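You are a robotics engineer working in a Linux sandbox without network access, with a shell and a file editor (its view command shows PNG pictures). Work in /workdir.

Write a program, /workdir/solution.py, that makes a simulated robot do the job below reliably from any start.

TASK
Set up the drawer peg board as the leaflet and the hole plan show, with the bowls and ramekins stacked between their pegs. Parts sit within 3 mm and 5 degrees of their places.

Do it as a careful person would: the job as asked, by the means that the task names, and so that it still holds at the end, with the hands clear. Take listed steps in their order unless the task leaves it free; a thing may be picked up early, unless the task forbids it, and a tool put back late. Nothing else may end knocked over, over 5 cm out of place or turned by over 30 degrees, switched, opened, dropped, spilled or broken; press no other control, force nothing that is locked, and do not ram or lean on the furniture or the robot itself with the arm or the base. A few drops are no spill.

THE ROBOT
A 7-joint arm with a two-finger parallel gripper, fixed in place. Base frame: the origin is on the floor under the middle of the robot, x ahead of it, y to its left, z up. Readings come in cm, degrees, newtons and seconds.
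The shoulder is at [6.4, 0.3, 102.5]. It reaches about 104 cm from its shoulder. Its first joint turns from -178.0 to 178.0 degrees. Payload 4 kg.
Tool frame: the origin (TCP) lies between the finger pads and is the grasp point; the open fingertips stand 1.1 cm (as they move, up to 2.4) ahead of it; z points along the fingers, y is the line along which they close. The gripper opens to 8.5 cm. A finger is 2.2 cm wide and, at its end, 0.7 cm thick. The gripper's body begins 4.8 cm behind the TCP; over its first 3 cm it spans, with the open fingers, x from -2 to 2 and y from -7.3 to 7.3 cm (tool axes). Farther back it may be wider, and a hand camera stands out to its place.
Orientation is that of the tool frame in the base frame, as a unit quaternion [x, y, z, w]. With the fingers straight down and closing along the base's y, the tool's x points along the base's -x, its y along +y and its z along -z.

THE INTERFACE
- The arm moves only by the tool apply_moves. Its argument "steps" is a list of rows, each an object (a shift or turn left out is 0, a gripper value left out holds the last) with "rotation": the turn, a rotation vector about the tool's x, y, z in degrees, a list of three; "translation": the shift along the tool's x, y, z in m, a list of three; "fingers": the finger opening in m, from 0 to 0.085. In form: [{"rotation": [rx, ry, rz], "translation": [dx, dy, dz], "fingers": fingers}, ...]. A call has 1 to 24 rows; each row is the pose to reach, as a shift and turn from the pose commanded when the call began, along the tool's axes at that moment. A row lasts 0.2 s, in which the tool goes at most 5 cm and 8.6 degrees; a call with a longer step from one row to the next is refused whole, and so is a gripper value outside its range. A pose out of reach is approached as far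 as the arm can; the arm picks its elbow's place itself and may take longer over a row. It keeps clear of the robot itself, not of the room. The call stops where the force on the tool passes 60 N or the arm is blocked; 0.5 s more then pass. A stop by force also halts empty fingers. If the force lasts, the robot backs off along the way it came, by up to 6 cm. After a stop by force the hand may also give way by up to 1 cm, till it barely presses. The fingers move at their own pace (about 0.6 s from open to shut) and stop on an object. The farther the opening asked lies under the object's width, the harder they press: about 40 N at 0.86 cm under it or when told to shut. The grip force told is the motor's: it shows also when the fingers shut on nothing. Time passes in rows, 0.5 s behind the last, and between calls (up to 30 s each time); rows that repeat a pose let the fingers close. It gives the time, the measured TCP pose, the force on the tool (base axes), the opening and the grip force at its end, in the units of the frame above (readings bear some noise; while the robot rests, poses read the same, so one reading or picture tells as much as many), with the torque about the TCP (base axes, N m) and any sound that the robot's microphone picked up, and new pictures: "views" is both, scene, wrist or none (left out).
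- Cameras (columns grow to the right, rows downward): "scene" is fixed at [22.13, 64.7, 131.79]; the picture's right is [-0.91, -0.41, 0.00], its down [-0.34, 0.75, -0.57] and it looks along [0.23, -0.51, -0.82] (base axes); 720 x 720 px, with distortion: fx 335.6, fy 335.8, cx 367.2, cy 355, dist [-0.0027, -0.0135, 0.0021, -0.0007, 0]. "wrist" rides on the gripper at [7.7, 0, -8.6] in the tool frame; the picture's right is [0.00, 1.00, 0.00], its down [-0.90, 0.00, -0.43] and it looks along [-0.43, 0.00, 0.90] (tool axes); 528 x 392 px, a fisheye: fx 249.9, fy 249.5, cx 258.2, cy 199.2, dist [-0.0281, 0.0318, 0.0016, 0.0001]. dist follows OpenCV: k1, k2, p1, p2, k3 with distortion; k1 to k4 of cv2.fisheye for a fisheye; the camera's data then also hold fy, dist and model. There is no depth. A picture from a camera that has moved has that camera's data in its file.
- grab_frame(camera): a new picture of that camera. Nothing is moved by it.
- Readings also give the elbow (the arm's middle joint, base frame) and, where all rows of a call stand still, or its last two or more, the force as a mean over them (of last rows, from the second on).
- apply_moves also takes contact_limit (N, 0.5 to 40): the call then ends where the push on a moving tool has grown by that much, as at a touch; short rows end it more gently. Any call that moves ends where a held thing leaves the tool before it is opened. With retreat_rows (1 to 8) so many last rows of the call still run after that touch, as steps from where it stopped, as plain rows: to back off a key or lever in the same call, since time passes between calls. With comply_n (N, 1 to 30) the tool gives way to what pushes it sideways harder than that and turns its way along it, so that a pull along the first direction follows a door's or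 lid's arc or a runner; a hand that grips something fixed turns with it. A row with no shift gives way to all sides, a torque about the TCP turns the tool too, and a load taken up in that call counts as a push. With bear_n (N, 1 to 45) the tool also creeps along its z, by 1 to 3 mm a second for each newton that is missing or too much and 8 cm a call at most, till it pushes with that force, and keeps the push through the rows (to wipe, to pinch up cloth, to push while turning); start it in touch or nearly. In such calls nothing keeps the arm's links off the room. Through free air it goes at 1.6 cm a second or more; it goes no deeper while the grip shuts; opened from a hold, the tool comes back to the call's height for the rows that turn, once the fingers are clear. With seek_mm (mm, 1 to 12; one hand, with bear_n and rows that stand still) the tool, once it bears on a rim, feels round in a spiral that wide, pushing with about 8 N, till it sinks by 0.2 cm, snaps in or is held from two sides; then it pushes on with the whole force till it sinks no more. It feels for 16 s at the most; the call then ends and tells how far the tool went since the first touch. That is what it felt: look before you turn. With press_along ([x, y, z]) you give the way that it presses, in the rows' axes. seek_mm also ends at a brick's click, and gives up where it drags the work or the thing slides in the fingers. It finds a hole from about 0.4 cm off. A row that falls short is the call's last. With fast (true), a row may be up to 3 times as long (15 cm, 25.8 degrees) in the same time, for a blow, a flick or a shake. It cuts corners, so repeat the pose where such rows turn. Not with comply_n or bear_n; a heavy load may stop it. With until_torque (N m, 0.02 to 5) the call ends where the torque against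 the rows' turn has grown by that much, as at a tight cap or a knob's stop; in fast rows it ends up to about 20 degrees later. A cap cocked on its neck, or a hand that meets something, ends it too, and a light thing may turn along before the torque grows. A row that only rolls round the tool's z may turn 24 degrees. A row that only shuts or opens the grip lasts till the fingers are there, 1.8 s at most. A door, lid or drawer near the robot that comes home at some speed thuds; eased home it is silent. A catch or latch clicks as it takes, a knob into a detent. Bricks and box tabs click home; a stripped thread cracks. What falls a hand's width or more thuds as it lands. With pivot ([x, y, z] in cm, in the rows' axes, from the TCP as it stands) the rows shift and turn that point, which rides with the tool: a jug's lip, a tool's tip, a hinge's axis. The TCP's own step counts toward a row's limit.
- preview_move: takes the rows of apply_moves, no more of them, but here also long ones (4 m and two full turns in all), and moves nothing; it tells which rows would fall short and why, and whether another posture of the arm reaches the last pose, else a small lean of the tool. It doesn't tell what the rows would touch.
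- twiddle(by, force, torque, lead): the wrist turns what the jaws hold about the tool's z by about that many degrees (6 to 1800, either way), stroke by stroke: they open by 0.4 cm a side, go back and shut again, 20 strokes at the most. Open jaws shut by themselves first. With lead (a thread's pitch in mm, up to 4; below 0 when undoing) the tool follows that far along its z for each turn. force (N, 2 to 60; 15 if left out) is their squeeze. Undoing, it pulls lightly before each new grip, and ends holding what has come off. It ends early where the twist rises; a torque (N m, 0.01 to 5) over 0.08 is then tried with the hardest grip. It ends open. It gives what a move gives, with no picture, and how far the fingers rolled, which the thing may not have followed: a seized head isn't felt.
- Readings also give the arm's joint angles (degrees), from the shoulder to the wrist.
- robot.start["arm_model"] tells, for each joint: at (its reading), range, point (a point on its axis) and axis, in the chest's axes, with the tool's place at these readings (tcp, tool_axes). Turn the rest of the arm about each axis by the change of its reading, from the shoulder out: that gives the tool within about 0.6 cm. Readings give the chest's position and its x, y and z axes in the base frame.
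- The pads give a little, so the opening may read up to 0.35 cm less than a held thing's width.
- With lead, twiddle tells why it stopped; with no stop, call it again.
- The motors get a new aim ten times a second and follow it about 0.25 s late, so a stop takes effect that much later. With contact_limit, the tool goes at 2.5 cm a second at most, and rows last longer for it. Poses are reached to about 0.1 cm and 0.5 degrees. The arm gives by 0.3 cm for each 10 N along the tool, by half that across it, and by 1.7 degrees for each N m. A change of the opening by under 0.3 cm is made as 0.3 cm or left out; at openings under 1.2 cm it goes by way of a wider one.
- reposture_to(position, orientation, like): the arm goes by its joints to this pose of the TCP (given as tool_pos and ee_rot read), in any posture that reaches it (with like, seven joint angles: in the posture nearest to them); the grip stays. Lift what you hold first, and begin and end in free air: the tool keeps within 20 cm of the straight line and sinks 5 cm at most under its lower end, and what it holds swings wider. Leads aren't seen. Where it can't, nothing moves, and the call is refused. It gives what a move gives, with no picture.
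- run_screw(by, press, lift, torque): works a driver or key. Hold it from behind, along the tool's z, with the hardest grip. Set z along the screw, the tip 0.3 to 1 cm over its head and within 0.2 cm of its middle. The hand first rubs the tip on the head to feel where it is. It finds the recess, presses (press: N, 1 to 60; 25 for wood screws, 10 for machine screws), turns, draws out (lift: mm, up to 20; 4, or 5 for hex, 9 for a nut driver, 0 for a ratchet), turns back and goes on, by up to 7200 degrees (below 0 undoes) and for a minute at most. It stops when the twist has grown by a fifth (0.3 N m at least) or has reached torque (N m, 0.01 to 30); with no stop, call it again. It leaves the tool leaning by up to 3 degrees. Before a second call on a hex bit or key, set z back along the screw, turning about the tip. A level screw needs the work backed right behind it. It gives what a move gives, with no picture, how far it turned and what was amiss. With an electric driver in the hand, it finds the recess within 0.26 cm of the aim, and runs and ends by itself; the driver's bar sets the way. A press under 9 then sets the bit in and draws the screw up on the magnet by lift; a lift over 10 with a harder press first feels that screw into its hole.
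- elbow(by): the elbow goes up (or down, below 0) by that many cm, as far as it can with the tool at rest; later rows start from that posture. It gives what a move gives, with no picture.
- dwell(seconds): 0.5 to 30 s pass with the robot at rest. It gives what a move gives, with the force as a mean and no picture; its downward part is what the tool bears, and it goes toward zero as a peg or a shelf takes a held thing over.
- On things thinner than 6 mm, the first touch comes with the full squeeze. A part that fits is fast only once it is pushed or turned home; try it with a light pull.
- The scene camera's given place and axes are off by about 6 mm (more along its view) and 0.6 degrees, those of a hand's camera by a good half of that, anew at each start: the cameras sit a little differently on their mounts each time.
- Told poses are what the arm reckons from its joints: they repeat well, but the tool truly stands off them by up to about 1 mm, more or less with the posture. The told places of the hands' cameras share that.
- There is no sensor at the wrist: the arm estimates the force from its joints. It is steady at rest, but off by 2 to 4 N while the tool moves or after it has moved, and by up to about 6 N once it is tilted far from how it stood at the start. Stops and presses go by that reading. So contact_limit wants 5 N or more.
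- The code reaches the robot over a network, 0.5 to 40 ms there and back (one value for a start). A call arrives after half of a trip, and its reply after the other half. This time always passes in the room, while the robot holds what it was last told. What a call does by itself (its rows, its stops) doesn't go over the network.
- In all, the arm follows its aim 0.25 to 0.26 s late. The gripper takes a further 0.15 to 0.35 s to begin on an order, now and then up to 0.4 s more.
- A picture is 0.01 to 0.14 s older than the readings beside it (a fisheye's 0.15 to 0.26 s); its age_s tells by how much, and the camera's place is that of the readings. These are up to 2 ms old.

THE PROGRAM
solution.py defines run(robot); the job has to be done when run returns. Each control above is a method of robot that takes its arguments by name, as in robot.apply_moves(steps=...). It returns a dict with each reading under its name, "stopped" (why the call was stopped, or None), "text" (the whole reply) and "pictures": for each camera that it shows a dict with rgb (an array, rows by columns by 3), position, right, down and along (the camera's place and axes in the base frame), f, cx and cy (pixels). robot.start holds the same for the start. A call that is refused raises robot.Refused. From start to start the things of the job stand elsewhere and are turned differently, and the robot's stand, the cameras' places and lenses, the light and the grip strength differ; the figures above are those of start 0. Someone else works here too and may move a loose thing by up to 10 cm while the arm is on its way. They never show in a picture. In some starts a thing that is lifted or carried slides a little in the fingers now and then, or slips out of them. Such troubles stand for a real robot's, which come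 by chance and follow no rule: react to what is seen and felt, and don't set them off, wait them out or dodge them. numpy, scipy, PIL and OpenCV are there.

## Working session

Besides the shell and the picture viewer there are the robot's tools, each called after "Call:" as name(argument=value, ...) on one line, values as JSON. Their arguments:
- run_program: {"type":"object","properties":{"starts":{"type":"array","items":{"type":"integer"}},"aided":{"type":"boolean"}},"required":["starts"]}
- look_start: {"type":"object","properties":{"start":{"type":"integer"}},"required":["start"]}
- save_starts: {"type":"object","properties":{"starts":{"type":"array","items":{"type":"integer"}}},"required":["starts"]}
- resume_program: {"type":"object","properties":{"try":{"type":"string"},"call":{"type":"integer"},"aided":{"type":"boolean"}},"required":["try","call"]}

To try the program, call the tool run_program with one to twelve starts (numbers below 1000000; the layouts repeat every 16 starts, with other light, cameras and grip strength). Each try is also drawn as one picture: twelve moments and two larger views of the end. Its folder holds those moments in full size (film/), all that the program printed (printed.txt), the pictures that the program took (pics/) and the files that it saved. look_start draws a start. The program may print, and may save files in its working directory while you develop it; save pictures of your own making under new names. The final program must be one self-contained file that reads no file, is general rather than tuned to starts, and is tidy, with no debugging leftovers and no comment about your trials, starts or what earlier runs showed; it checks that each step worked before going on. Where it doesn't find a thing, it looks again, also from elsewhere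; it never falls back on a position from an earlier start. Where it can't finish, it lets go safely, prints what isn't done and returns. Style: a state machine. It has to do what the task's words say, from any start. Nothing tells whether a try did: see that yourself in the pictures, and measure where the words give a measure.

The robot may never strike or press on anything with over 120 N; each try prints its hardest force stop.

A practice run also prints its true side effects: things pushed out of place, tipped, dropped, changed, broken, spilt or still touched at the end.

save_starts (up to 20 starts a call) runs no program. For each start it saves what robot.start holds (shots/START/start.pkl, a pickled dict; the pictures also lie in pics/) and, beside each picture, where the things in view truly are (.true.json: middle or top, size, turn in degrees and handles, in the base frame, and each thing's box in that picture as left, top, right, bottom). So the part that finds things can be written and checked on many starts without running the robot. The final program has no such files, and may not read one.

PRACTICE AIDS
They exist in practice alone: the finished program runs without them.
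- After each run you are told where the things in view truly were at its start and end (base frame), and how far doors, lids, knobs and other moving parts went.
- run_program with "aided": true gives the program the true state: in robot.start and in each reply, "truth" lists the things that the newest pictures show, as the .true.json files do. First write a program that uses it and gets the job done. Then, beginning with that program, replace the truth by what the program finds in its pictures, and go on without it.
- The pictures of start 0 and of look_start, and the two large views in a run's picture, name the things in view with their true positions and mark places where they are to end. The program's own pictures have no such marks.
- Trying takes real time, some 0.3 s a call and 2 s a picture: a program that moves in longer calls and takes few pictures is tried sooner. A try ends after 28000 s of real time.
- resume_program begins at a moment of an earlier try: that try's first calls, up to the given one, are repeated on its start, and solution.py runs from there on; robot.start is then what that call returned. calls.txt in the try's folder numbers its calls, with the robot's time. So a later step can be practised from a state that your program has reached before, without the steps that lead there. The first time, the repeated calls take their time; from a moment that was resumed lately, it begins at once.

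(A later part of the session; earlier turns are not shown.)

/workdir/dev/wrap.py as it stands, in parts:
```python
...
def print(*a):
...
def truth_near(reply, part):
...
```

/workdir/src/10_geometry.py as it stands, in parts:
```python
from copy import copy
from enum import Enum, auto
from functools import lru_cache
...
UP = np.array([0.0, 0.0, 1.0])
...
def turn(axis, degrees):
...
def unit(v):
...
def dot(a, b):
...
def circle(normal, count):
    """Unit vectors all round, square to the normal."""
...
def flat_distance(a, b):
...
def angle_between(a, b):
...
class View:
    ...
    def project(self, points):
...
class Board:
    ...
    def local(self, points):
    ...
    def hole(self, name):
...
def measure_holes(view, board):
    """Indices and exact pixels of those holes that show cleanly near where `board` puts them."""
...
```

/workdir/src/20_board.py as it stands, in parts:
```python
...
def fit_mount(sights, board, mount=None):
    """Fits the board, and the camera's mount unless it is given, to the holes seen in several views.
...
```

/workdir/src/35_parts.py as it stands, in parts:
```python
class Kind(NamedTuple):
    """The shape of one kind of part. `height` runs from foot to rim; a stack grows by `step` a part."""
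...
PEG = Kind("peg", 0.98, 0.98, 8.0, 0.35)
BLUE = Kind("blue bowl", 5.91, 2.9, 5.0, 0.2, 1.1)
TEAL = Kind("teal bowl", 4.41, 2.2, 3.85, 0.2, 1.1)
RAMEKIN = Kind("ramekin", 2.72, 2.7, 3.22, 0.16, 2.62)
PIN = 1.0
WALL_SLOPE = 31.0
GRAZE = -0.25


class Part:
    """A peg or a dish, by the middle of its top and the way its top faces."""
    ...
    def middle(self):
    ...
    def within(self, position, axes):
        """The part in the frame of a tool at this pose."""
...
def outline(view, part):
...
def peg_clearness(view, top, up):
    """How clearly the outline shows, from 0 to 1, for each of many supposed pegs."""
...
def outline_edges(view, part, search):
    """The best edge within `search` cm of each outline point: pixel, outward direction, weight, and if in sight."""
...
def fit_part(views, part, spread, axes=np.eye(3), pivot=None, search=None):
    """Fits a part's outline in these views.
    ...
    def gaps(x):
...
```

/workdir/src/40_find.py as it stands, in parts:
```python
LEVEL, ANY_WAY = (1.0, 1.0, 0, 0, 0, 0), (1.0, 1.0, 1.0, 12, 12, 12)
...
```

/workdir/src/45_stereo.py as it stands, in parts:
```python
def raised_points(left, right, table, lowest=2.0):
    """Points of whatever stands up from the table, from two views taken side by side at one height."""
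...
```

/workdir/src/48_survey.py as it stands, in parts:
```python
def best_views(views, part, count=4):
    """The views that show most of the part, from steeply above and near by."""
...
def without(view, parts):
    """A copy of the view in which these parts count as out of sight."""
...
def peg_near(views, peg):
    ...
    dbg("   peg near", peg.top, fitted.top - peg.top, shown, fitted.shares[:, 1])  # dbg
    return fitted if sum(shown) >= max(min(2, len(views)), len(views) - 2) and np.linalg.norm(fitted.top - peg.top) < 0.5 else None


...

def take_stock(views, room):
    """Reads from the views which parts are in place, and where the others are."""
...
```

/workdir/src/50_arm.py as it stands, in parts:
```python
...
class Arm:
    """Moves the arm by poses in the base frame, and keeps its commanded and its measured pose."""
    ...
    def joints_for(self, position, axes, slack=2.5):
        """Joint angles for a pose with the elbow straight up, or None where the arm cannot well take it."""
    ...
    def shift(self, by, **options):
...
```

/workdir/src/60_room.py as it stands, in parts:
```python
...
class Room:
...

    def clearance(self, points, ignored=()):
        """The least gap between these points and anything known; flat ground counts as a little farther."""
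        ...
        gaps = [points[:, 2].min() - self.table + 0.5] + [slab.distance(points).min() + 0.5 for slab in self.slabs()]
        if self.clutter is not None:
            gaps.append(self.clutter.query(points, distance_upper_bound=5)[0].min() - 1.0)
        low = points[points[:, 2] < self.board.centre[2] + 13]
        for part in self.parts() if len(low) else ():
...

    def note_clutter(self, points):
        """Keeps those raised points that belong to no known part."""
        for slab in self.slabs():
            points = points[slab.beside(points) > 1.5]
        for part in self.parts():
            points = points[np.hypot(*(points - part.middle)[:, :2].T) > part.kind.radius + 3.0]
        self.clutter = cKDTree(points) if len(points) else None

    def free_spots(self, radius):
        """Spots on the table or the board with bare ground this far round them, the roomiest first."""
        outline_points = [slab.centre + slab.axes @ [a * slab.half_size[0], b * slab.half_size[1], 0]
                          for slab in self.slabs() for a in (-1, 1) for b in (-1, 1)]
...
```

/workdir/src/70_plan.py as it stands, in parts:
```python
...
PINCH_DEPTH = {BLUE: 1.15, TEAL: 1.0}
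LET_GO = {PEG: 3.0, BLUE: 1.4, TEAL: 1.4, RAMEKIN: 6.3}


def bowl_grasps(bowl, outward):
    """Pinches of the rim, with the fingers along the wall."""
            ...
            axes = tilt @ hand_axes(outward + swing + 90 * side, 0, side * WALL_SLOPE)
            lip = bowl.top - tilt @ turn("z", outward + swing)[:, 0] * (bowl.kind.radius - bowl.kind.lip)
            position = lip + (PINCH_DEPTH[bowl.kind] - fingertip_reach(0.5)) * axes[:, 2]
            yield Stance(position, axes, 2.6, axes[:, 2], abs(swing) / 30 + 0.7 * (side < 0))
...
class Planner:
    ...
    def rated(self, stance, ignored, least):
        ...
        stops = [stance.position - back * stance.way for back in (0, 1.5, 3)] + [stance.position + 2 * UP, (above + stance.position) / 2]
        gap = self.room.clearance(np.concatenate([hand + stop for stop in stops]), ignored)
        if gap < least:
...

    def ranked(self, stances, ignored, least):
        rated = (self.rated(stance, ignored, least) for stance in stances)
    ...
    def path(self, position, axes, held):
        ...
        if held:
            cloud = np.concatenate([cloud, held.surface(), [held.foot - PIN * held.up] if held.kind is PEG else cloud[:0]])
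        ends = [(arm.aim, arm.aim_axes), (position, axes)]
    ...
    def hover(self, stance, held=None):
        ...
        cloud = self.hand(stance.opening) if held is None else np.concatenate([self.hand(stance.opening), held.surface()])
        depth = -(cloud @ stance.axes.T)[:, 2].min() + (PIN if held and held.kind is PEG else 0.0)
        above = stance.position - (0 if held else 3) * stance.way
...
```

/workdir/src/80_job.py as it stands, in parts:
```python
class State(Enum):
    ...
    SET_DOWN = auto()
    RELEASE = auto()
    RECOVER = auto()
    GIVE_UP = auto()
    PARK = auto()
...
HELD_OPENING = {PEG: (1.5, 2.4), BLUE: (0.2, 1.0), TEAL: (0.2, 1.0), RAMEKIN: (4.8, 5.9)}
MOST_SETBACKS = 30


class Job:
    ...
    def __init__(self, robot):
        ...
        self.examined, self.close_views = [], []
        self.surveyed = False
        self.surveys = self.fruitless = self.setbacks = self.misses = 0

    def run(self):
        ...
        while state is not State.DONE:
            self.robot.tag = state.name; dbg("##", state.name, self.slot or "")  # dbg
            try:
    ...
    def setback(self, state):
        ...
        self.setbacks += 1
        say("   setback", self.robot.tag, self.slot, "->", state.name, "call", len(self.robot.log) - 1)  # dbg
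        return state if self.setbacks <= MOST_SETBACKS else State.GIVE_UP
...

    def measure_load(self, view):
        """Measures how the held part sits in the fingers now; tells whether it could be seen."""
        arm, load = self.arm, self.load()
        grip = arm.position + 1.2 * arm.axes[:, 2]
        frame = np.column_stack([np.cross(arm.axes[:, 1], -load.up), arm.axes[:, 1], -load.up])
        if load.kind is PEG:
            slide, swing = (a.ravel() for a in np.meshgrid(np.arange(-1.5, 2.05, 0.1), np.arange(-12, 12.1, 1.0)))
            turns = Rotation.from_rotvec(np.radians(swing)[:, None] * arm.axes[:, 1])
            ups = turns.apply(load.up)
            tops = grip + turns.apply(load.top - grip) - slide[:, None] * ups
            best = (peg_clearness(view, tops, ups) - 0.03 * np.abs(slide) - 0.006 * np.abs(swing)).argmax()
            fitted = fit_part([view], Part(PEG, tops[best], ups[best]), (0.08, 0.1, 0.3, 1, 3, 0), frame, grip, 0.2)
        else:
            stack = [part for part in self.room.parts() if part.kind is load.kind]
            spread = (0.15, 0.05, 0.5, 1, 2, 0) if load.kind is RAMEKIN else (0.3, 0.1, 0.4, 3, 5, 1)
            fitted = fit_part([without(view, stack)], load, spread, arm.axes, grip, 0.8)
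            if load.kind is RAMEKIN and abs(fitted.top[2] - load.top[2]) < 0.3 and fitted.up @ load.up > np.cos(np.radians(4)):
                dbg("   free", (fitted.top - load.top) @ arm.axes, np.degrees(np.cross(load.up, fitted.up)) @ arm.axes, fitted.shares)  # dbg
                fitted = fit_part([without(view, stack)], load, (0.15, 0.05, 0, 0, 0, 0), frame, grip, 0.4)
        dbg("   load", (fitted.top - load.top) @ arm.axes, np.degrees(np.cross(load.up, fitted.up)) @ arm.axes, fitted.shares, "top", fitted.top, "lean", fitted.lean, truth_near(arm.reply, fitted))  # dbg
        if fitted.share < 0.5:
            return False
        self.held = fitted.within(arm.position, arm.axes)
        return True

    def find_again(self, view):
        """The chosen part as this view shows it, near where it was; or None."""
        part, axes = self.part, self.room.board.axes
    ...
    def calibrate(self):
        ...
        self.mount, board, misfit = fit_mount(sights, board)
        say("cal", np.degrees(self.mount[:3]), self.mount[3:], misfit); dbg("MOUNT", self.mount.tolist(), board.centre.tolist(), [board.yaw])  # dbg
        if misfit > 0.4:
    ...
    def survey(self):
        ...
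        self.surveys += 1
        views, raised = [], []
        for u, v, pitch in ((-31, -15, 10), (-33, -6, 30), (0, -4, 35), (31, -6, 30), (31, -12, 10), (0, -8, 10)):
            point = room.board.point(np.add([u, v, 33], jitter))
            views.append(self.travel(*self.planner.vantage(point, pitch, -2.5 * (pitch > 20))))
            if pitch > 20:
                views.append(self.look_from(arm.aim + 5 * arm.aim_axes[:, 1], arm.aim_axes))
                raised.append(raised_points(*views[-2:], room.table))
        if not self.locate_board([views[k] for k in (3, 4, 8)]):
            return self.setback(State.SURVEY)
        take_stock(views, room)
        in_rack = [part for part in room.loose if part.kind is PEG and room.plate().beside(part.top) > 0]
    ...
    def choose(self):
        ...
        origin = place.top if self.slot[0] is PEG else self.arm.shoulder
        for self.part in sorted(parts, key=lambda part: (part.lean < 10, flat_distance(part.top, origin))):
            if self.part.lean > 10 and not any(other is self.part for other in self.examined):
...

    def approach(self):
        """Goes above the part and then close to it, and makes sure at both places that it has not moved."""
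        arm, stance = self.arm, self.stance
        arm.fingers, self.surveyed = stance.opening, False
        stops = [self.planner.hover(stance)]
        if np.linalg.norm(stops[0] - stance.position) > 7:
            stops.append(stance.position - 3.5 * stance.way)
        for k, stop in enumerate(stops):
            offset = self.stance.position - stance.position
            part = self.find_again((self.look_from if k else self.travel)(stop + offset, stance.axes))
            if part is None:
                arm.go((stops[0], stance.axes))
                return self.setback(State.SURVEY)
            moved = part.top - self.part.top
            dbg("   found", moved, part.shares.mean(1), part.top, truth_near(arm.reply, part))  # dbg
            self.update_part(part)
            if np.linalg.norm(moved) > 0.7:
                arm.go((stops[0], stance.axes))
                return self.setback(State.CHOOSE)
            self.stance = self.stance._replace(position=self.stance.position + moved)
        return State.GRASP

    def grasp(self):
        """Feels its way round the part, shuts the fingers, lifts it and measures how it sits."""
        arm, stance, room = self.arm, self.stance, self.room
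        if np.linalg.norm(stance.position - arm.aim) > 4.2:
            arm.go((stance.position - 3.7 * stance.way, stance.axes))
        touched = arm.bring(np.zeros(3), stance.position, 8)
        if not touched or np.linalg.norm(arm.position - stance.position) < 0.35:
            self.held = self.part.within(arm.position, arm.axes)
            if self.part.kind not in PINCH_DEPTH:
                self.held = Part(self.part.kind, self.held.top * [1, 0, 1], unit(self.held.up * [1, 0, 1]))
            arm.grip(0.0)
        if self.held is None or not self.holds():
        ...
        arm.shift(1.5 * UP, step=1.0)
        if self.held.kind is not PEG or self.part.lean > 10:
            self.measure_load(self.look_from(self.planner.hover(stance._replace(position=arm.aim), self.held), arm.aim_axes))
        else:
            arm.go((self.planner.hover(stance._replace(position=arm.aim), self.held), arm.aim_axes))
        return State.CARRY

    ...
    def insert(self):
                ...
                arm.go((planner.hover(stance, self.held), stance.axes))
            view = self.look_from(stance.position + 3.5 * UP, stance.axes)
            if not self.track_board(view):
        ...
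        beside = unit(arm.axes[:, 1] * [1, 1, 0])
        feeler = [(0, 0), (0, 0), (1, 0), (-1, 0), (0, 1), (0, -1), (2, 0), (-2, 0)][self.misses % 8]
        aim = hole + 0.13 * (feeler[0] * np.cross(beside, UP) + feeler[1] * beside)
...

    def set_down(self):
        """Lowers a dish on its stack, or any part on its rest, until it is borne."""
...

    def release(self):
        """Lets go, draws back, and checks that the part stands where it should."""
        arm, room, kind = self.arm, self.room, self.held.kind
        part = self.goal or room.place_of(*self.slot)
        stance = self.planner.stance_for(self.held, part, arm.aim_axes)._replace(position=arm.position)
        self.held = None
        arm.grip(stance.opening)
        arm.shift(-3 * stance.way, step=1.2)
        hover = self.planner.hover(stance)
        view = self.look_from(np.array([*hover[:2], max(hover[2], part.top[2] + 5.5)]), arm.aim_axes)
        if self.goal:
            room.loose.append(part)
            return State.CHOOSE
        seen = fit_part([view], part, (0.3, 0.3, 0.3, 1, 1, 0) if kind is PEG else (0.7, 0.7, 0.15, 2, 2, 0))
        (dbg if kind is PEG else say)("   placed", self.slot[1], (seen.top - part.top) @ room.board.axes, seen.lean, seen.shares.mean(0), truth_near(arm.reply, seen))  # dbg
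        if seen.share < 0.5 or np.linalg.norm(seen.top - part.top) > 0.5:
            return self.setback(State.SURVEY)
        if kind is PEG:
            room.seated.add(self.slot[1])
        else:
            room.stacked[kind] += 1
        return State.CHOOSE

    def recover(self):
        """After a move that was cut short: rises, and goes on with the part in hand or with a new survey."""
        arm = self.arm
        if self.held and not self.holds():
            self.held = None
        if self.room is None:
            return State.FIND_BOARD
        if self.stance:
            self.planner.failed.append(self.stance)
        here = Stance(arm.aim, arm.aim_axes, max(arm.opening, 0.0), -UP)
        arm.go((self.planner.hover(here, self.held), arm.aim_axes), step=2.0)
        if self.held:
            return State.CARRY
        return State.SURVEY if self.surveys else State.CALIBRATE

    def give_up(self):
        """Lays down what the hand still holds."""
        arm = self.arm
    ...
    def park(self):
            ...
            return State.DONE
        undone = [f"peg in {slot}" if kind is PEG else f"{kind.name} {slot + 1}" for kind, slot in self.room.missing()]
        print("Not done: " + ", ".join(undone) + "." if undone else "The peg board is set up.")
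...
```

View /workdir/tmp/z.png

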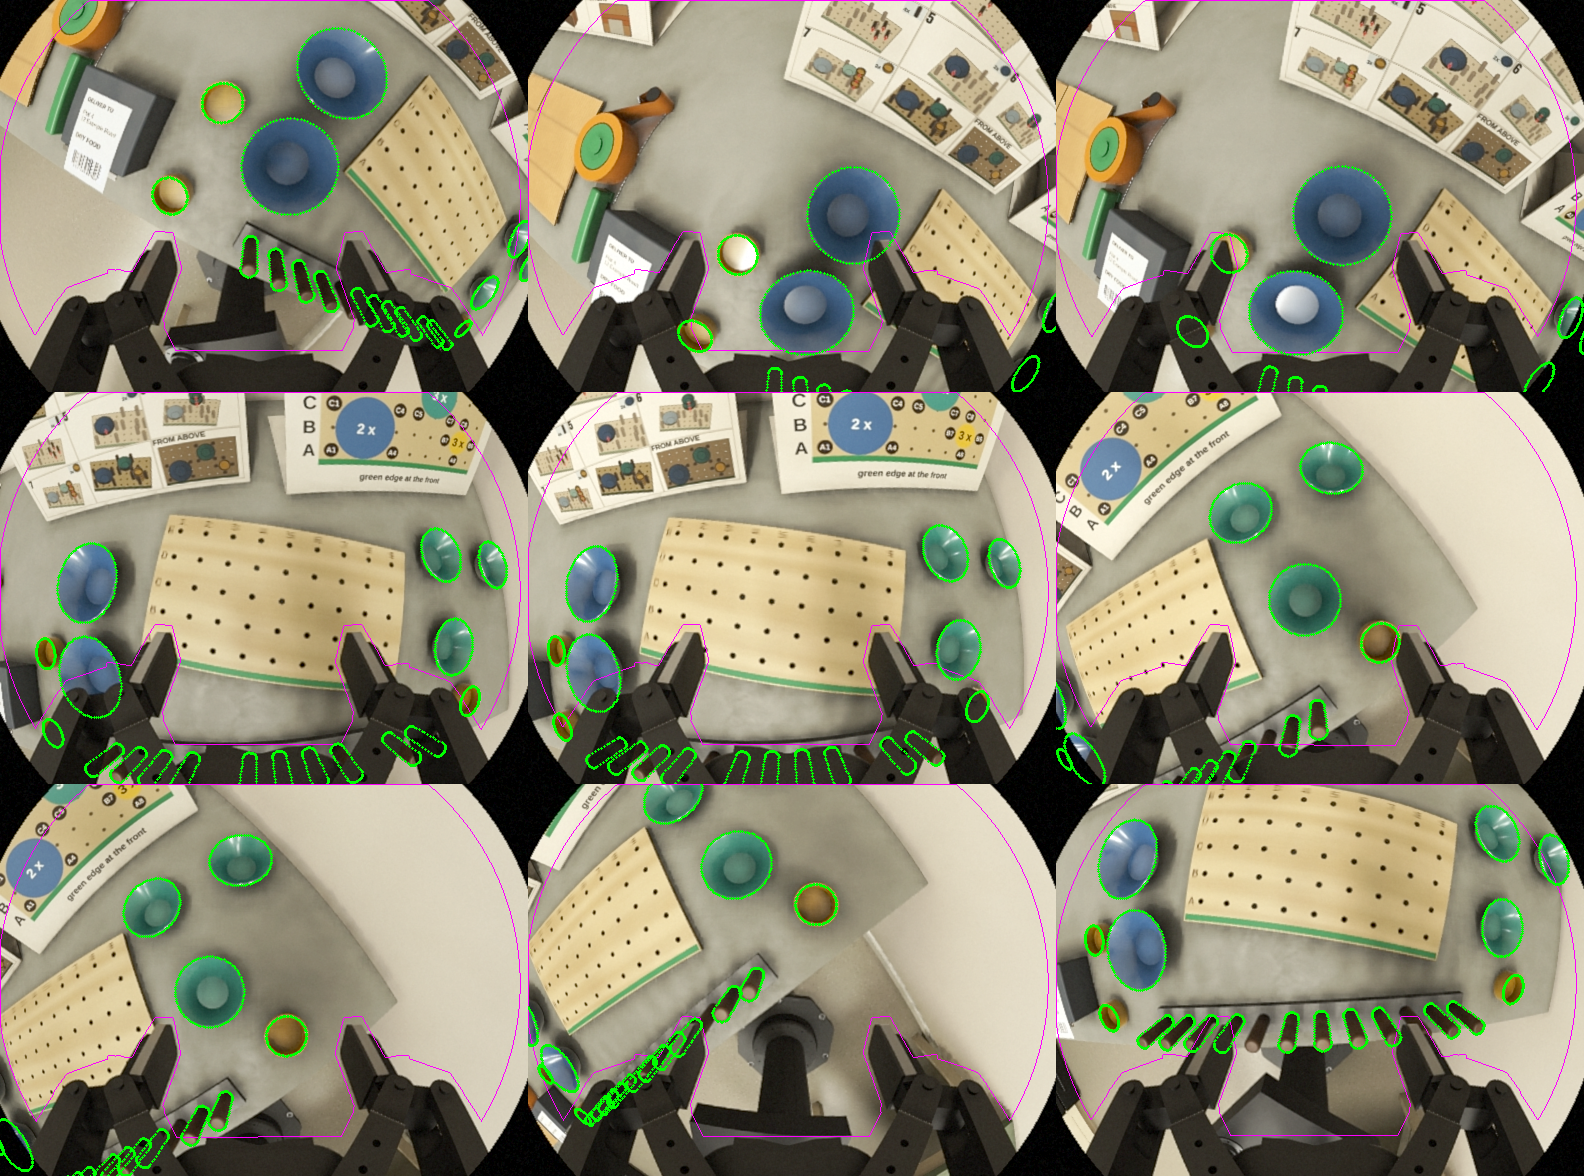

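```bash
cd /workdir && cat > tmp/t19.py <<'EOF'
exec(open('tmp/lib.py').read())
L,m,B,g,V=load_run('011_start0')
idx=[i for i,(t,d) in enumerate(L) if t=='SURVEY' and d.get('pictures')]; print(idx)
pts=raised_points(V(idx[1]),V(idx[2]),74)
ims=[]
for i in (13,342,379):
    v=V(i); im=draw(v,[],1)
    for p,q in zip(pts,v.project(pts)): cv2.circle(im,tuple(np.round(q).astype(int).tolist()),2,(0,int(min(255,(p[2]-74)*25)),255),-1)
    ims.append(im)
L,m,B,g,V=load_run('011_start1')
for i,top,up in ((49,[33.12,48.43,93.88],UP),(50,[33.0,48.24,87.1],UP),(51,[33.17,48.48,86.4],UP)):
    v=V(i); im=draw(v,[],3); ims.append(cv2.resize(im[330:330+588,400:400+792],(528,392),interpolation=cv2.INTER_AREA))
grid(ims,3)
EOF
python3 tmp/t19.py
```

```text
[11, 13, 14, 16, 17, 19, 20, 22, 24, 189, 191, 192, 194, 195, 197, 198, 200, 202, 348, 350, 351, 353, 354, 356, 357, 359, 361, 384, 386, 387, 389, 390, 392, 393, 395, 397, 415, 417, 418, 420, 421, 423, 424, 426, 428, 434, 436, 437, 439, 440, 442, 443, 445, 447]
```

View /workdir/tmp/z.png

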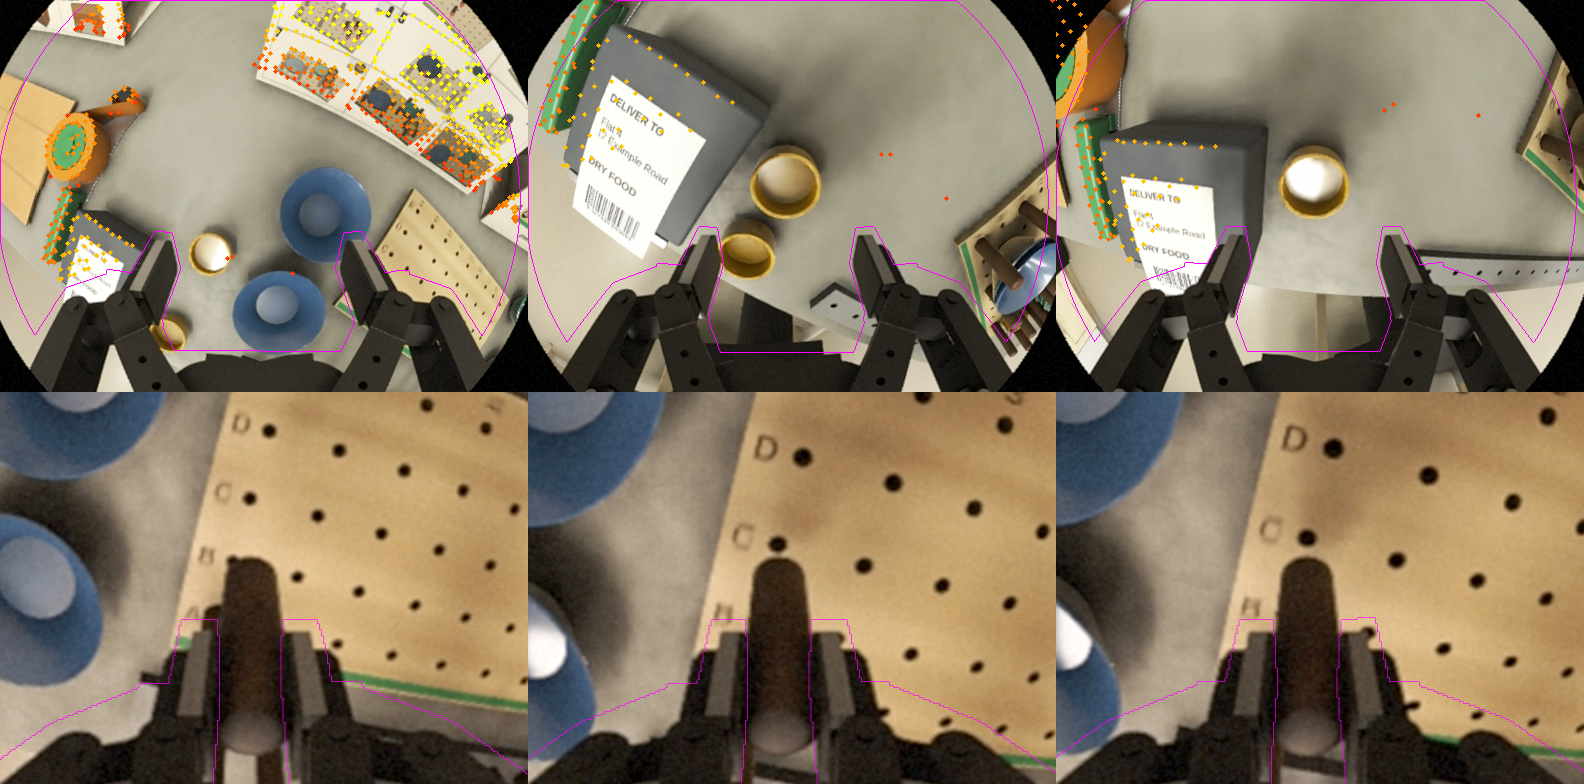

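```bash
cd /workdir && sed -i 's/^WALL_SLOPE = 31.0/WALL_SLOPE = 32.8/' src/35_parts.py && cat > tmp/t20.py <<'EOF'
exec(open('tmp/lib.py').read())
for r in ('011_start0','011_start1'):
    L,m,B,g,V=load_run(r)
    rel=[i for i,(t,d) in enumerate(L) if t=='RELEASE' and d.get('pictures')][12:]
    order=[(BLUE,0),(BLUE,1),(TEAL,0),(TEAL,1),(TEAL,2),(RAMEKIN,0),(RAMEKIN,1),(RAMEKIN,2)]
    if len(rel)==9: order=[(BLUE,0)]+order
    sv=[i for i,(t,d) in enumerate(L) if t=='SURVEY' and d.get('pictures')][-9:]; vs=[V(i) for i in sv]
    sights=[(v,*measure_holes(v,B)) for v in vs]; _,B2,mis=fit_mount(sights,B,m); print(r,B2.centre-B.centre,B2.yaw-B.yaw,mis)
    room=Room(B2); room.seated=set(PEG_HOLES); pegs=room.parts()
    for i,(k,l) in zip(rel,order):
        d=L[i][1]; pl=room.dish_at(k,l); v=V(i)
        TP=np.array([t['centre'] for t in d['truth'] if t['name']=='drawer peg']); mine=np.array([p.middle for p in pegs])
        off=np.mean([t-mine[np.linalg.norm(mine-t,axis=1).argmin()] for t in TP],axis=0) if len(TP) else np.zeros(3)
        T=[t for t in d['truth'] if k.name.split()[0] in t['name'] and np.linalg.norm(t['centre']-pl.middle-.1*UP)<0.8 and abs(t['centre'][2]-pl.middle[2]-.1)<.4]
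        f=fit_part([without(v,pegs) if k is RAMEKIN and l<2 else v],pl,LEVEL); f2=fit_part([v],pl,LEVEL)
        print(' ',k.name,l,'true',((T[0]['centre']-off-pl.middle)@B.axes)[:2] if T else '', 'level',((f.top-pl.top)@B.axes)[:2],round(f.share,2),((f2.top-pl.top)@B.axes)[:2],round(f2.share,2))
        if l==STACKS[k][0]-1:
            near=best_views(vs,pl); f=fit_part(near,pl,(1,1,1,0,0,0)); f2=fit_part(near,pl,LEVEL); f3=fit_part(near,pl,(1,1,1,5,5,0)); print('      survey',(f.top-pl.top)@B.axes,f.shares.ravel(),((f2.top-pl.top)@B.axes)[:2],round(f3.lean,1))
EOF
python3 tmp/t20.py
```

```text
011_start0 [-0.02  0.01 -0.03] 0.038084953959810264 0.19302577413167227
  blue bowl 0 true [ 0.04 -0.12] level [-0.05 -0.28] 0.84 [-0.05 -0.28] 0.84
  blue bowl 1 true [ 0.1 -0.4] level [ 0.02 -0.51] 0.8 [ 0.02 -0.51] 0.8
      survey [ 0.07 -0.4  -0.02] [0.95 1.   0.9  1.  ] [ 0.08 -0.41] 0.7
  teal bowl 0 true [-0.07 -0.16] level [-0.11 -0.21] 0.91 [-0.11 -0.21] 0.91
  teal bowl 1 true  level [-0.22  0.2 ] 0.92 [-0.22  0.2 ] 0.92
  teal bowl 2 true  level [ 0.12 -0.07] 0.82 [ 0.12 -0.07] 0.82
      survey [-0.04 -0.01 -0.1 ] [0.96 0.93 0.74 0.94] [-0.03 -0.04] 1.1
  ramekin 0 true  level [0.1  0.02] 0.61 [0.08 0.02] 0.64
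  ramekin 1 true  level [-0.09  0.01] 0.77 [-0.11  0.01] 0.73
  ramekin 2 true  level [-0.06  0.07] 0.89 [-0.06  0.07] 0.89
      survey [-0.08  0.01 -0.08] [0.91 0.68 0.91 0.95] [-0.08  0.03] 3.2
011_start1 [ 0.   -0.02  0.01] 0.09517591485122523 0.2918275799396781
  blue bowl 0 true  level [-0.74  0.13] 0.92 [-0.74  0.13] 0.92
  blue bowl 0 true [-0.14 -0.1 ] level [-0.23 -0.02] 0.92 [-0.23 -0.02] 0.92
  blue bowl 1 true [-0.29  0.03] level [-0.4   0.08] 0.92 [-0.4   0.08] 0.92
      survey [-0.33  0.05  0.01] [0.92 0.93 0.93 0.98] [-0.33  0.05] 0.8
  teal bowl 0 true [-0.03 -0.03] level [-0.07 -0.09] 0.93 [-0.07 -0.09] 0.93
  teal bowl 1 true  level [-0.15 -0.25] 0.8 [-0.15 -0.25] 0.8
  teal bowl 2 true  level [-0.15 -0.39] 0.78 [-0.15 -0.39] 0.78
      survey [-0.08 -0.25 -0.2 ] [1.   0.98 0.96 0.96] [-0.1  -0.27] 0.8
  ramekin 0 true  level [ 0.1 -0.1] 0.62 [ 0.09 -0.1 ] 0.6
  ramekin 1 true  level [0.07 0.07] 0.77 [0.01 0.06] 0.71
  ramekin 2 true  level [0.18 0.07] 0.8 [0.18 0.07] 0.8
      survey [ 0.11 -0.02  0.03] [0.87 0.87 0.89 0.56] [ 0.1  -0.02] 0.8
```

```bash
cd /workdir && cat > tmp/t21.py <<'EOF'
exec(open('tmp/lib.py').read())
GRAZE=2.0
D={BLUE:[],TEAL:[]}
for r in ('011_start0','011_start1'):
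    L,m,B,g,V=load_run(r)
    sv=[i for i,(t,d) in enumerate(L) if t=='SURVEY' and d.get('pictures')]; vs=[V(i) for i in sv[9:18]]
    room=Room(B); take_stock(vs,room)
    for p in room.loose:
        if p.kind not in D: continue
        for i,(t,d) in enumerate(L):
            if t=='APPROACH' and d.get('pictures') and flat_distance(d['tool_pos'],p.top)<11 and d['opening']<3:
                v=V(i); px,out=outline(v,p); e=outline_edges(v,p,0.4)
                if (e[2]>0.5).mean()<0.4: continue
                sp=circle(p.up,90); o=np.cos(np.radians(33))*sp-np.sin(np.radians(33))*p.up; rim=p.top+p.kind.radius*sp
                gz=dot(o,unit(v.place-rim))[:,0]; res=dot(e[0]-px,out)[:,0]*np.linalg.norm(v.place-rim,axis=1)/250
                ok=(e[2]>0.5)&e[3]; D[p.kind].append(np.column_stack([gz,res,np.full(90,r[-1]=='1')])[ok])
for k in D:
    a=np.concatenate(D[k]); print(k.name,len(D[k]))
    for lo in np.arange(-1,0.4,0.15):
        s=a[(a[:,0]>lo)&(a[:,0]<=lo+.15)]
        if len(s)>5: print(f'  {lo:.2f}',len(s),[round(float(np.median(s[s[:,2]==j,1])),3) if (s[:,2]==j).any() else None for j in (0,1)],round(s[:,1].std(),3))
EOF
python3 tmp/t21.py
```

```text
blue bowl 8
  -1.00 186 [0.002, 0.032] 0.043
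  -0.85 65 [-0.025, -0.006] 0.023
  -0.70 56 [-0.025, -0.014] 0.029
  -0.55 61 [-0.024, -0.016] 0.025
  -0.40 68 [-0.052, -0.049] 0.037
  -0.25 93 [-0.059, -0.069] 0.04
  -0.10 76 [-0.085, -0.095] 0.03
  0.05 31 [-0.114, -0.128] 0.026
teal bowl 12
  -1.00 272 [-0.081, -0.077] 0.047
  -0.85 109 [-0.042, -0.056] 0.041
  -0.70 89 [-0.028, -0.015] 0.037
  -0.55 107 [-0.026, -0.006] 0.041
  -0.40 109 [-0.026, -0.002] 0.043
  -0.25 159 [-0.041, -0.01] 0.057
  -0.10 78 [-0.079, -0.019] 0.062
  0.05 61 [-0.103, -0.067] 0.034
```

```bash
cd /workdir && python3 - <<'EOF'
def sub(p,a,b):
    s=open(p).read(); assert s.count(a)==1,(p,a,s.count(a)); open(p,'w').write(s.replace(a,b))
def between(p,a,b,new):
    s=open(p).read(); i=s.index(a); j=s.index(b,i); open(p,'w').write(s[:i]+new+s[j:])
P='src/35_parts.py'
sub(P,'Kind("blue bowl", 5.91, 2.9, 5.0, 0.2, 1.1)','Kind("blue bowl", 5.89, 2.9, 5.0, 0.2, 1.1)')
sub(P,'Kind("teal bowl", 4.41, 2.2, 3.85, 0.2, 1.1)','Kind("teal bowl", 4.39, 2.2, 3.79, 0.2, 1.07)')
sub(P,'GRAZE = -0.25\n','')
sub(P,'> GRAZE','> -0.25')
P='src/48_survey.py'
sub(P,'sum(shown) >= max(min(2, len(views)), len(views) - 2)','sum(shown) >= min(2, len(views))')
P='src/60_room.py'
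sub(P,'''        if self.clutter is not None:
            gaps.append(self.clutter.query(points, distance_upper_bound=5)[0].min() - 1.0)
''','''        gaps.append(self.clutter_gap(points) - 1.0)
''')
sub(P,'''    def clearance(self''','''    def clutter_gap(self, points):
        """The least gap between these points and the things that are no part of the job, up to 6 cm."""
        return 6.0 if self.clutter is None else min(6.0, self.clutter.query(points, distance_upper_bound=6)[0].min())

    def clearance(self''')
between(P,'    def note_clutter','    def free_spots','''    def note_clutter(self, points):
        """Keeps those raised points that belong to no known part, with all that lies below them."""
        for slab in self.slabs():
            points = points[slab.beside(points) > 2.0]
        for part in self.parts():
            points = points[np.hypot(*(points - part.middle)[:, :2].T) > part.kind.radius + 1.0]
        points = points[cKDTree(points).query_ball_point(points, 2.5, return_length=True) >= 3]
        columns = np.concatenate([points - drop * UP for drop in (0, 2, 4, 6)])
        self.clutter = cKDTree(columns[columns[:, 2] > self.table + 0.5]) if len(points) else None

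''')
P='src/70_plan.py'
sub(P,'''def bowl_grasps(bowl, outward):''','''def pinch_point(bowl, side):
    """Where the middle between two fingers lies that pinch the rim on this side."""
    return bowl.top + unit(side - (side @ bowl.up) * bowl.up) * (bowl.kind.radius - 0.27)


def centred(part):
    """A part, in the tool's frame, as the shutting fingers move it to their middle."""
    if part.kind in PINCH_DEPTH:
        return Part(part.kind, part.top - [0, pinch_point(part, -part.top * [0, 1, 0])[1], 0], part.up)
    return Part(part.kind, part.top * [1, 0, 1], unit(part.up * [1, 0, 1]))


def bowl_grasps(bowl, outward):''')
sub(P,'''            lip = bowl.top - tilt @ turn("z", outward + swing)[:, 0] * (bowl.kind.radius - bowl.kind.lip)
''','''            lip = pinch_point(bowl, -tilt @ turn("z", outward + swing)[:, 0])
''')
between(P,'        gap = self.room.clearance(np.concatenate([hand + stop','    def ranked','''        swept = np.concatenate([hand + stop for stop in stops])
        gap = self.room.clearance(swept, ignored)
        if gap < least:
            return None
        tightness = 5 * max(0.0, 0.9 - gap) + 0.5 * max(0.0, 5.0 - self.room.clutter_gap(swept))
        repeats = sum(2 * (angle_between(stance.axes, other.axes) < 12) + 3 * (stance.axes[:, 1] @ other.axes[:, 1]) ** 2
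                      for other in self.failed if np.linalg.norm(stance.position - other.position) < 2.5)
        return stance._replace(cost=stance.cost + abs(joints[6]) / 150 + abs(joints[4]) / 60 + tightness + repeats)

''')
sub(P,'''[held.foot - PIN * held.up] if held.kind is PEG else cloud[:0]])''','''[held.foot - SLIDE_ROOM[held.kind] * UP]])''')
sub(P,'''(PIN if held and held.kind is PEG else 0.0)''','''(SLIDE_ROOM[held.kind] if held else 0.0)''')
sub(P,'''LET_GO = ''','''SLIDE_ROOM = {PEG: PIN + 1.5, BLUE: 1.0, TEAL: 1.0, RAMEKIN: 1.0}
LET_GO = ''')

P='src/80_job.py'
between(P,'    def measure_load','    def find_again','''    def measure_load(self, view):
        """Measures how the held part sits in the fingers now; tells whether it could be seen.

        A picture cannot tell a peg's slide from its swing, so the slide is left to the touch of the pin.
        A dish is taken to sit as it did unless the picture clearly says otherwise.
        """
        arm, load = self.arm, self.load()
        grip = arm.position + 1.2 * arm.axes[:, 2]
        if load.kind is PEG:
            swing = np.arange(-14, 14.1, 0.5)
            turns = Rotation.from_rotvec(np.radians(swing)[:, None] * arm.axes[:, 1])
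            tops, ups = grip + turns.apply(load.top - grip), turns.apply(load.up)
            best = (peg_clearness(view, tops, ups) - 0.004 * np.abs(swing)).argmax()
            frame = np.column_stack([np.cross(arm.axes[:, 1], -load.up), arm.axes[:, 1], -load.up])
            fitted = fit_part([view], Part(PEG, tops[best], ups[best]), (0, 0.1, 0, 1, 3, 0), frame, grip, 0.2)
        else:
            view = without(view, [part for part in self.room.parts() if part.kind is load.kind])
            fitted = fit_part([view], load, (0, 0, 0.5, 0, 5, 0), arm.axes, grip, 1.0)
        dbg("   load", (fitted.top - load.top) @ arm.axes, np.degrees(np.cross(load.up, fitted.up)) @ arm.axes, fitted.shares, "top", fitted.top, "lean", fitted.lean, truth_near(arm.reply, fitted))  # dbg
        if fitted.share < 0.45:
            return False
        if load.kind is PEG or np.linalg.norm(fitted.top - load.top) > 0.35 or fitted.up @ load.up < np.cos(np.radians(3)):
            if load.kind is not PEG: say("   slid", self.slot[0].name, (fitted.top - load.top) @ arm.axes, np.degrees(np.cross(load.up, fitted.up)) @ arm.axes, fitted.share, len(self.robot.log) - 1)  # dbg
            self.held = fitted.within(arm.position, arm.axes)
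        return True

''')
between(P,'        views, raised = [], []','        take_stock(views, room)','''        views, raised = [], []
        for u, v, pitch in SURVEY_STOPS:
            point = room.board.point(np.add([u, v, 33], jitter))
            views.append(self.travel(*self.planner.vantage(point, pitch, -2.5 * (pitch > 5))))
            if pitch > 5:
                views.append(self.look_from(arm.aim + 5 * arm.aim_axes[:, 1], arm.aim_axes))
                raised.append(raised_points(*views[-2:], room.table))
        if not self.locate_board(best_views(views, Part(BLUE, room.board.centre))):
            return self.setback(State.SURVEY)
''')
sub(P,'MOST_SETBACKS = 30\n','''SURVEY_STOPS = [(-11, -15, 0), (-38, -17, 10), (-33, -6, 30), (0, -4, 35), (31, -6, 30), (33, -12, 10), (11, -15, 0)]
MOST_SETBACKS = 30
''')
sub(P,'''key=lambda part: (part.lean < 10, flat_distance(part.top, origin))):''','''key=lambda part: (part.lean < 10, room.plate().beside(part.top) > 0,
                                                         flat_distance(part.top, origin))):''')
between(P,'    def approach(self)','    def grasp(self)','''    def approach(self):
        """Goes above the part and then close to it, and makes sure at both places that it has not moved."""
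        arm, hover = self.arm, self.planner.hover(self.stance)
        arm.fingers, self.surveyed = self.stance.opening, False
        view = self.travel(hover, self.stance.axes)
        while True:
            part = self.find_again(view)
            moved = part and part.top - self.part.top
            dbg("   found", moved, part and (part.shares.mean(1), part.top, truth_near(arm.reply, part)))  # dbg
            if part:
                self.update_part(part)
            if part is None or np.linalg.norm(moved) > 0.7:
                say("   moved", self.slot[0].name, moved)  # dbg
                break
            self.stance = self.stance._replace(position=self.stance.position + moved)
            if np.linalg.norm(self.stance.position - arm.aim) < 7:
                return State.GRASP
            if arm.feel(self.stance.position - 3.5 * self.stance.way - arm.aim, 8):
                self.planner.failed.append(self.stance)
                break
            view = self.look_from(arm.aim, arm.aim_axes)
        arm.go((hover, self.stance.axes), step=2.0)
        return self.setback(State.CHOOSE if part else State.SURVEY)

''')
sub(P,'''        if np.linalg.norm(stance.position - arm.aim) > 4.2:
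            arm.go((stance.position - 3.7 * stance.way, stance.axes))
        touched = arm.bring(np.zeros(3), stance.position, 8)
''','''        touched = np.linalg.norm(stance.position - arm.aim) > 4.2 and arm.feel(stance.position - 3.7 * stance.way - arm.aim, 8)
        touched = touched or arm.bring(np.zeros(3), stance.position, 8)
''')
sub(P,'''            self.held = self.part.within(arm.position, arm.axes)
            if self.part.kind not in PINCH_DEPTH:
                self.held = Part(self.part.kind, self.held.top * [1, 0, 1], unit(self.held.up * [1, 0, 1]))
''','''            self.held = centred(self.part.within(arm.position, arm.axes))
''')
sub(P,'''        if self.held.kind is not PEG or self.part.lean > 10:
            self.measure_load(self.look_from(self.planner.hover(stance._replace(position=arm.aim), self.held), arm.aim_axes))
        else:
            arm.go((self.planner.hover(stance._replace(position=arm.aim), self.held), arm.aim_axes))
''','''        arm.go((self.planner.hover(stance._replace(position=arm.aim), self.held), arm.aim_axes))
''')
sub(P,'stance.position + 3.5 * UP, stance.axes)','stance.position + 4.2 * UP, stance.axes)')
between(P,'        feeler = [(0, 0), (0, 0)','    def set_down','''        feeler = PECKS[self.misses % len(PECKS)]
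        aim = hole + feeler[0] * np.cross(beside, UP) + feeler[1] * beside
        touched = arm.bring(tip, aim + 1.0 * UP, 10)
        for height in (0.4, 0.25):
            touched = touched or arm.bring(tip, aim + height * UP, 10, 0.15)
            if flat_distance(arm.position + arm.axes @ tip, aim) < 0.06:
                break
        before = arm.position + arm.axes @ tip - hole  # dbg
        touched = touched or arm.feel((hole[2] - PIN - 0.35 - (arm.position + arm.axes @ tip)[2]) * UP, 11, 0.15)
        depth = hole[2] - (arm.position + arm.axes @ tip)[2]
        dbg("   insert from", before, "depth", depth, touched)  # dbg
        if depth > PIN - 0.25:
            return State.RELEASE
        say("   miss depth", round(depth, 2))  # dbg
        self.held = Part(PEG, self.held.top + depth * self.held.up, self.held.up)
        self.misses += 1
        arm.shift(2.5 * UP, step=1.0)
        return self.setback(State.INSERT)

''')
sub(P,'MOST_SETBACKS = 30\n','''PECKS = 0.13 * np.array([(0, 0), (0, 0), (0, 0), (1, 0), (-1, 0), (0, 1), (0, -1), (2, 0), (-2, 0)])
MOST_SETBACKS = 30
''')
between(P,'    def release(self)','    def recover(self)','''    def release(self):
        """Lets go and draws back."""
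        arm = self.arm
        part = self.goal or self.room.place_of(*self.slot)
        stance = self.planner.stance_for(self.held, part, arm.aim_axes)._replace(position=arm.position)
        self.held = None
        arm.grip(stance.opening)
        arm.shift(-3 * stance.way, step=1.2)
        self.room.loose.append(part)
        hover = self.planner.hover(stance)
        arm.go((np.array([*hover[:2], max(hover[2], part.top[2] + 5.5)]), arm.aim_axes), picture=self.slot[0] is PEG)
        return State.CHOOSE if self.goal else State.CHECK

    def check(self):
        """Measures where the part has come to stand. A dish that is a little off is put down again."""
        room, (kind, slot) = self.room, self.slot
        if kind is PEG:
            view = self.view()
        else:
            view = self.travel(*self.planner.vantage(room.place_of(kind, slot).top + (9 + 2 * kind.radius) * UP, 15))
            self.track_board(view)
        room.loose.pop()
        place = room.place_of(kind, slot)
        seen = fit_part([view], place, (0.3, 0.3, 0.3, 1, 1, 0) if kind is PEG else (0.7, 0.7, 0.5, 0, 0, 0))
        dbg("   placed", slot, (seen.top - place.top) @ room.board.axes, seen.lean, seen.shares.mean(0), truth_near(self.arm.reply, seen))  # dbg
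        if seen.share < 0.5 or np.linalg.norm(seen.top - place.top) > (0.5 if kind is PEG else 0.9):
            return self.setback(State.SURVEY)
        if kind is PEG:
            room.seated.add(slot)
            return State.CHOOSE
        seen = fit_part([view], Part(kind, [*seen.top[:2], place.top[2]]), LEVEL)
        self.report.append(f"{kind.name[0]}{slot}:{np.round((seen.top - place.top) @ room.board.axes, 2)[:2]}")  # dbg
        if flat_distance(seen.top, place.top) > 0.19 and self.second_tries[self.slot] < 3:
            self.second_tries[self.slot] += 1
            room.loose.append(seen)
        else:
            room.stacked[kind] += 1
        return State.CHOOSE

''')
sub(P,'    RELEASE = auto()\n','    RELEASE = auto()\n    CHECK = auto()\n')
sub(P,'''        self.surveyed = False
        self.surveys''','''        self.second_tries = Counter()
        self.report = []  # dbg
        self.surveyed = False
        self.surveys''')
sub(P,'''        undone = [''','''        for k in range(0, len(self.report), 10): say(*self.report[k:k + 10])  # dbg
        undone = [''')
sub(P,'''say("   setback", self.robot.tag, self.slot, "->"''','''say("   setback", self.robot.tag, self.slot and (self.slot[0].name, self.slot[1]), "->"''')
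sub(P,'''dbg("##", state.name, self.slot or "")''','''dbg("##", state.name, (self.slot[0].name, self.slot[1]) if self.slot else "")''')
sub(P,'say("cal", np','dbg("cal", np')
sub('src/10_geometry.py','from copy import copy\n','from collections import Counter\nfrom copy import copy\n')
EOF
./build.sh; cat > tmp/t19.py <<'EOF'
exec(open('tmp/lib.py').read())
class FR: pass
L,m,B,g,V=load_run('011_start0')
fr=FR(); fr.start=L[0][1]; arm=Arm(fr); room=Room(B); P=Planner(arm,room,np.array([7.7,0,-8.6]))
for u,v,p in SURVEY_STOPS:
    pos,ax=P.vantage(B.point([u,v,33]),p); print(B.local(pos+ax@P.camera), arm.joints_for(pos,ax))
b=Part(BLUE,B.point([-28,-2,3.5])); gr=P.grasps(b)[0]; h=b.within(gr.position,gr.axes); print(h.top,centred(h).top)
EOF
python3 tmp/t19.py
```

```text
[-11. -15.  33.] [55.58 15.23  0.   97.61 -0.   67.16  0.  ]
[-38. -17.  33.] [79.77 29.8   0.   78.35 -0.   61.85  0.  ]
[-33.  -6.  33.] [69.86 30.39  0.   87.57 -0.   32.04  0.  ]
[-0. -4. 33.] [ 40.37  16.84   0.   113.46   0.    14.7   -0.  ]
[31. -6. 33.] [  8.44  19.26   0.   106.04  -0.    24.7    0.  ]
[ 33. -12.  33.] [ 3.86 17.85  0.   97.23 -0.   54.91  0.  ]
[ 11. -15.  33.] [ 28.19  10.19   0.   104.26  -0.    65.55   0.  ]
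[0.   4.72 4.34] [0.   4.72 4.34]
```

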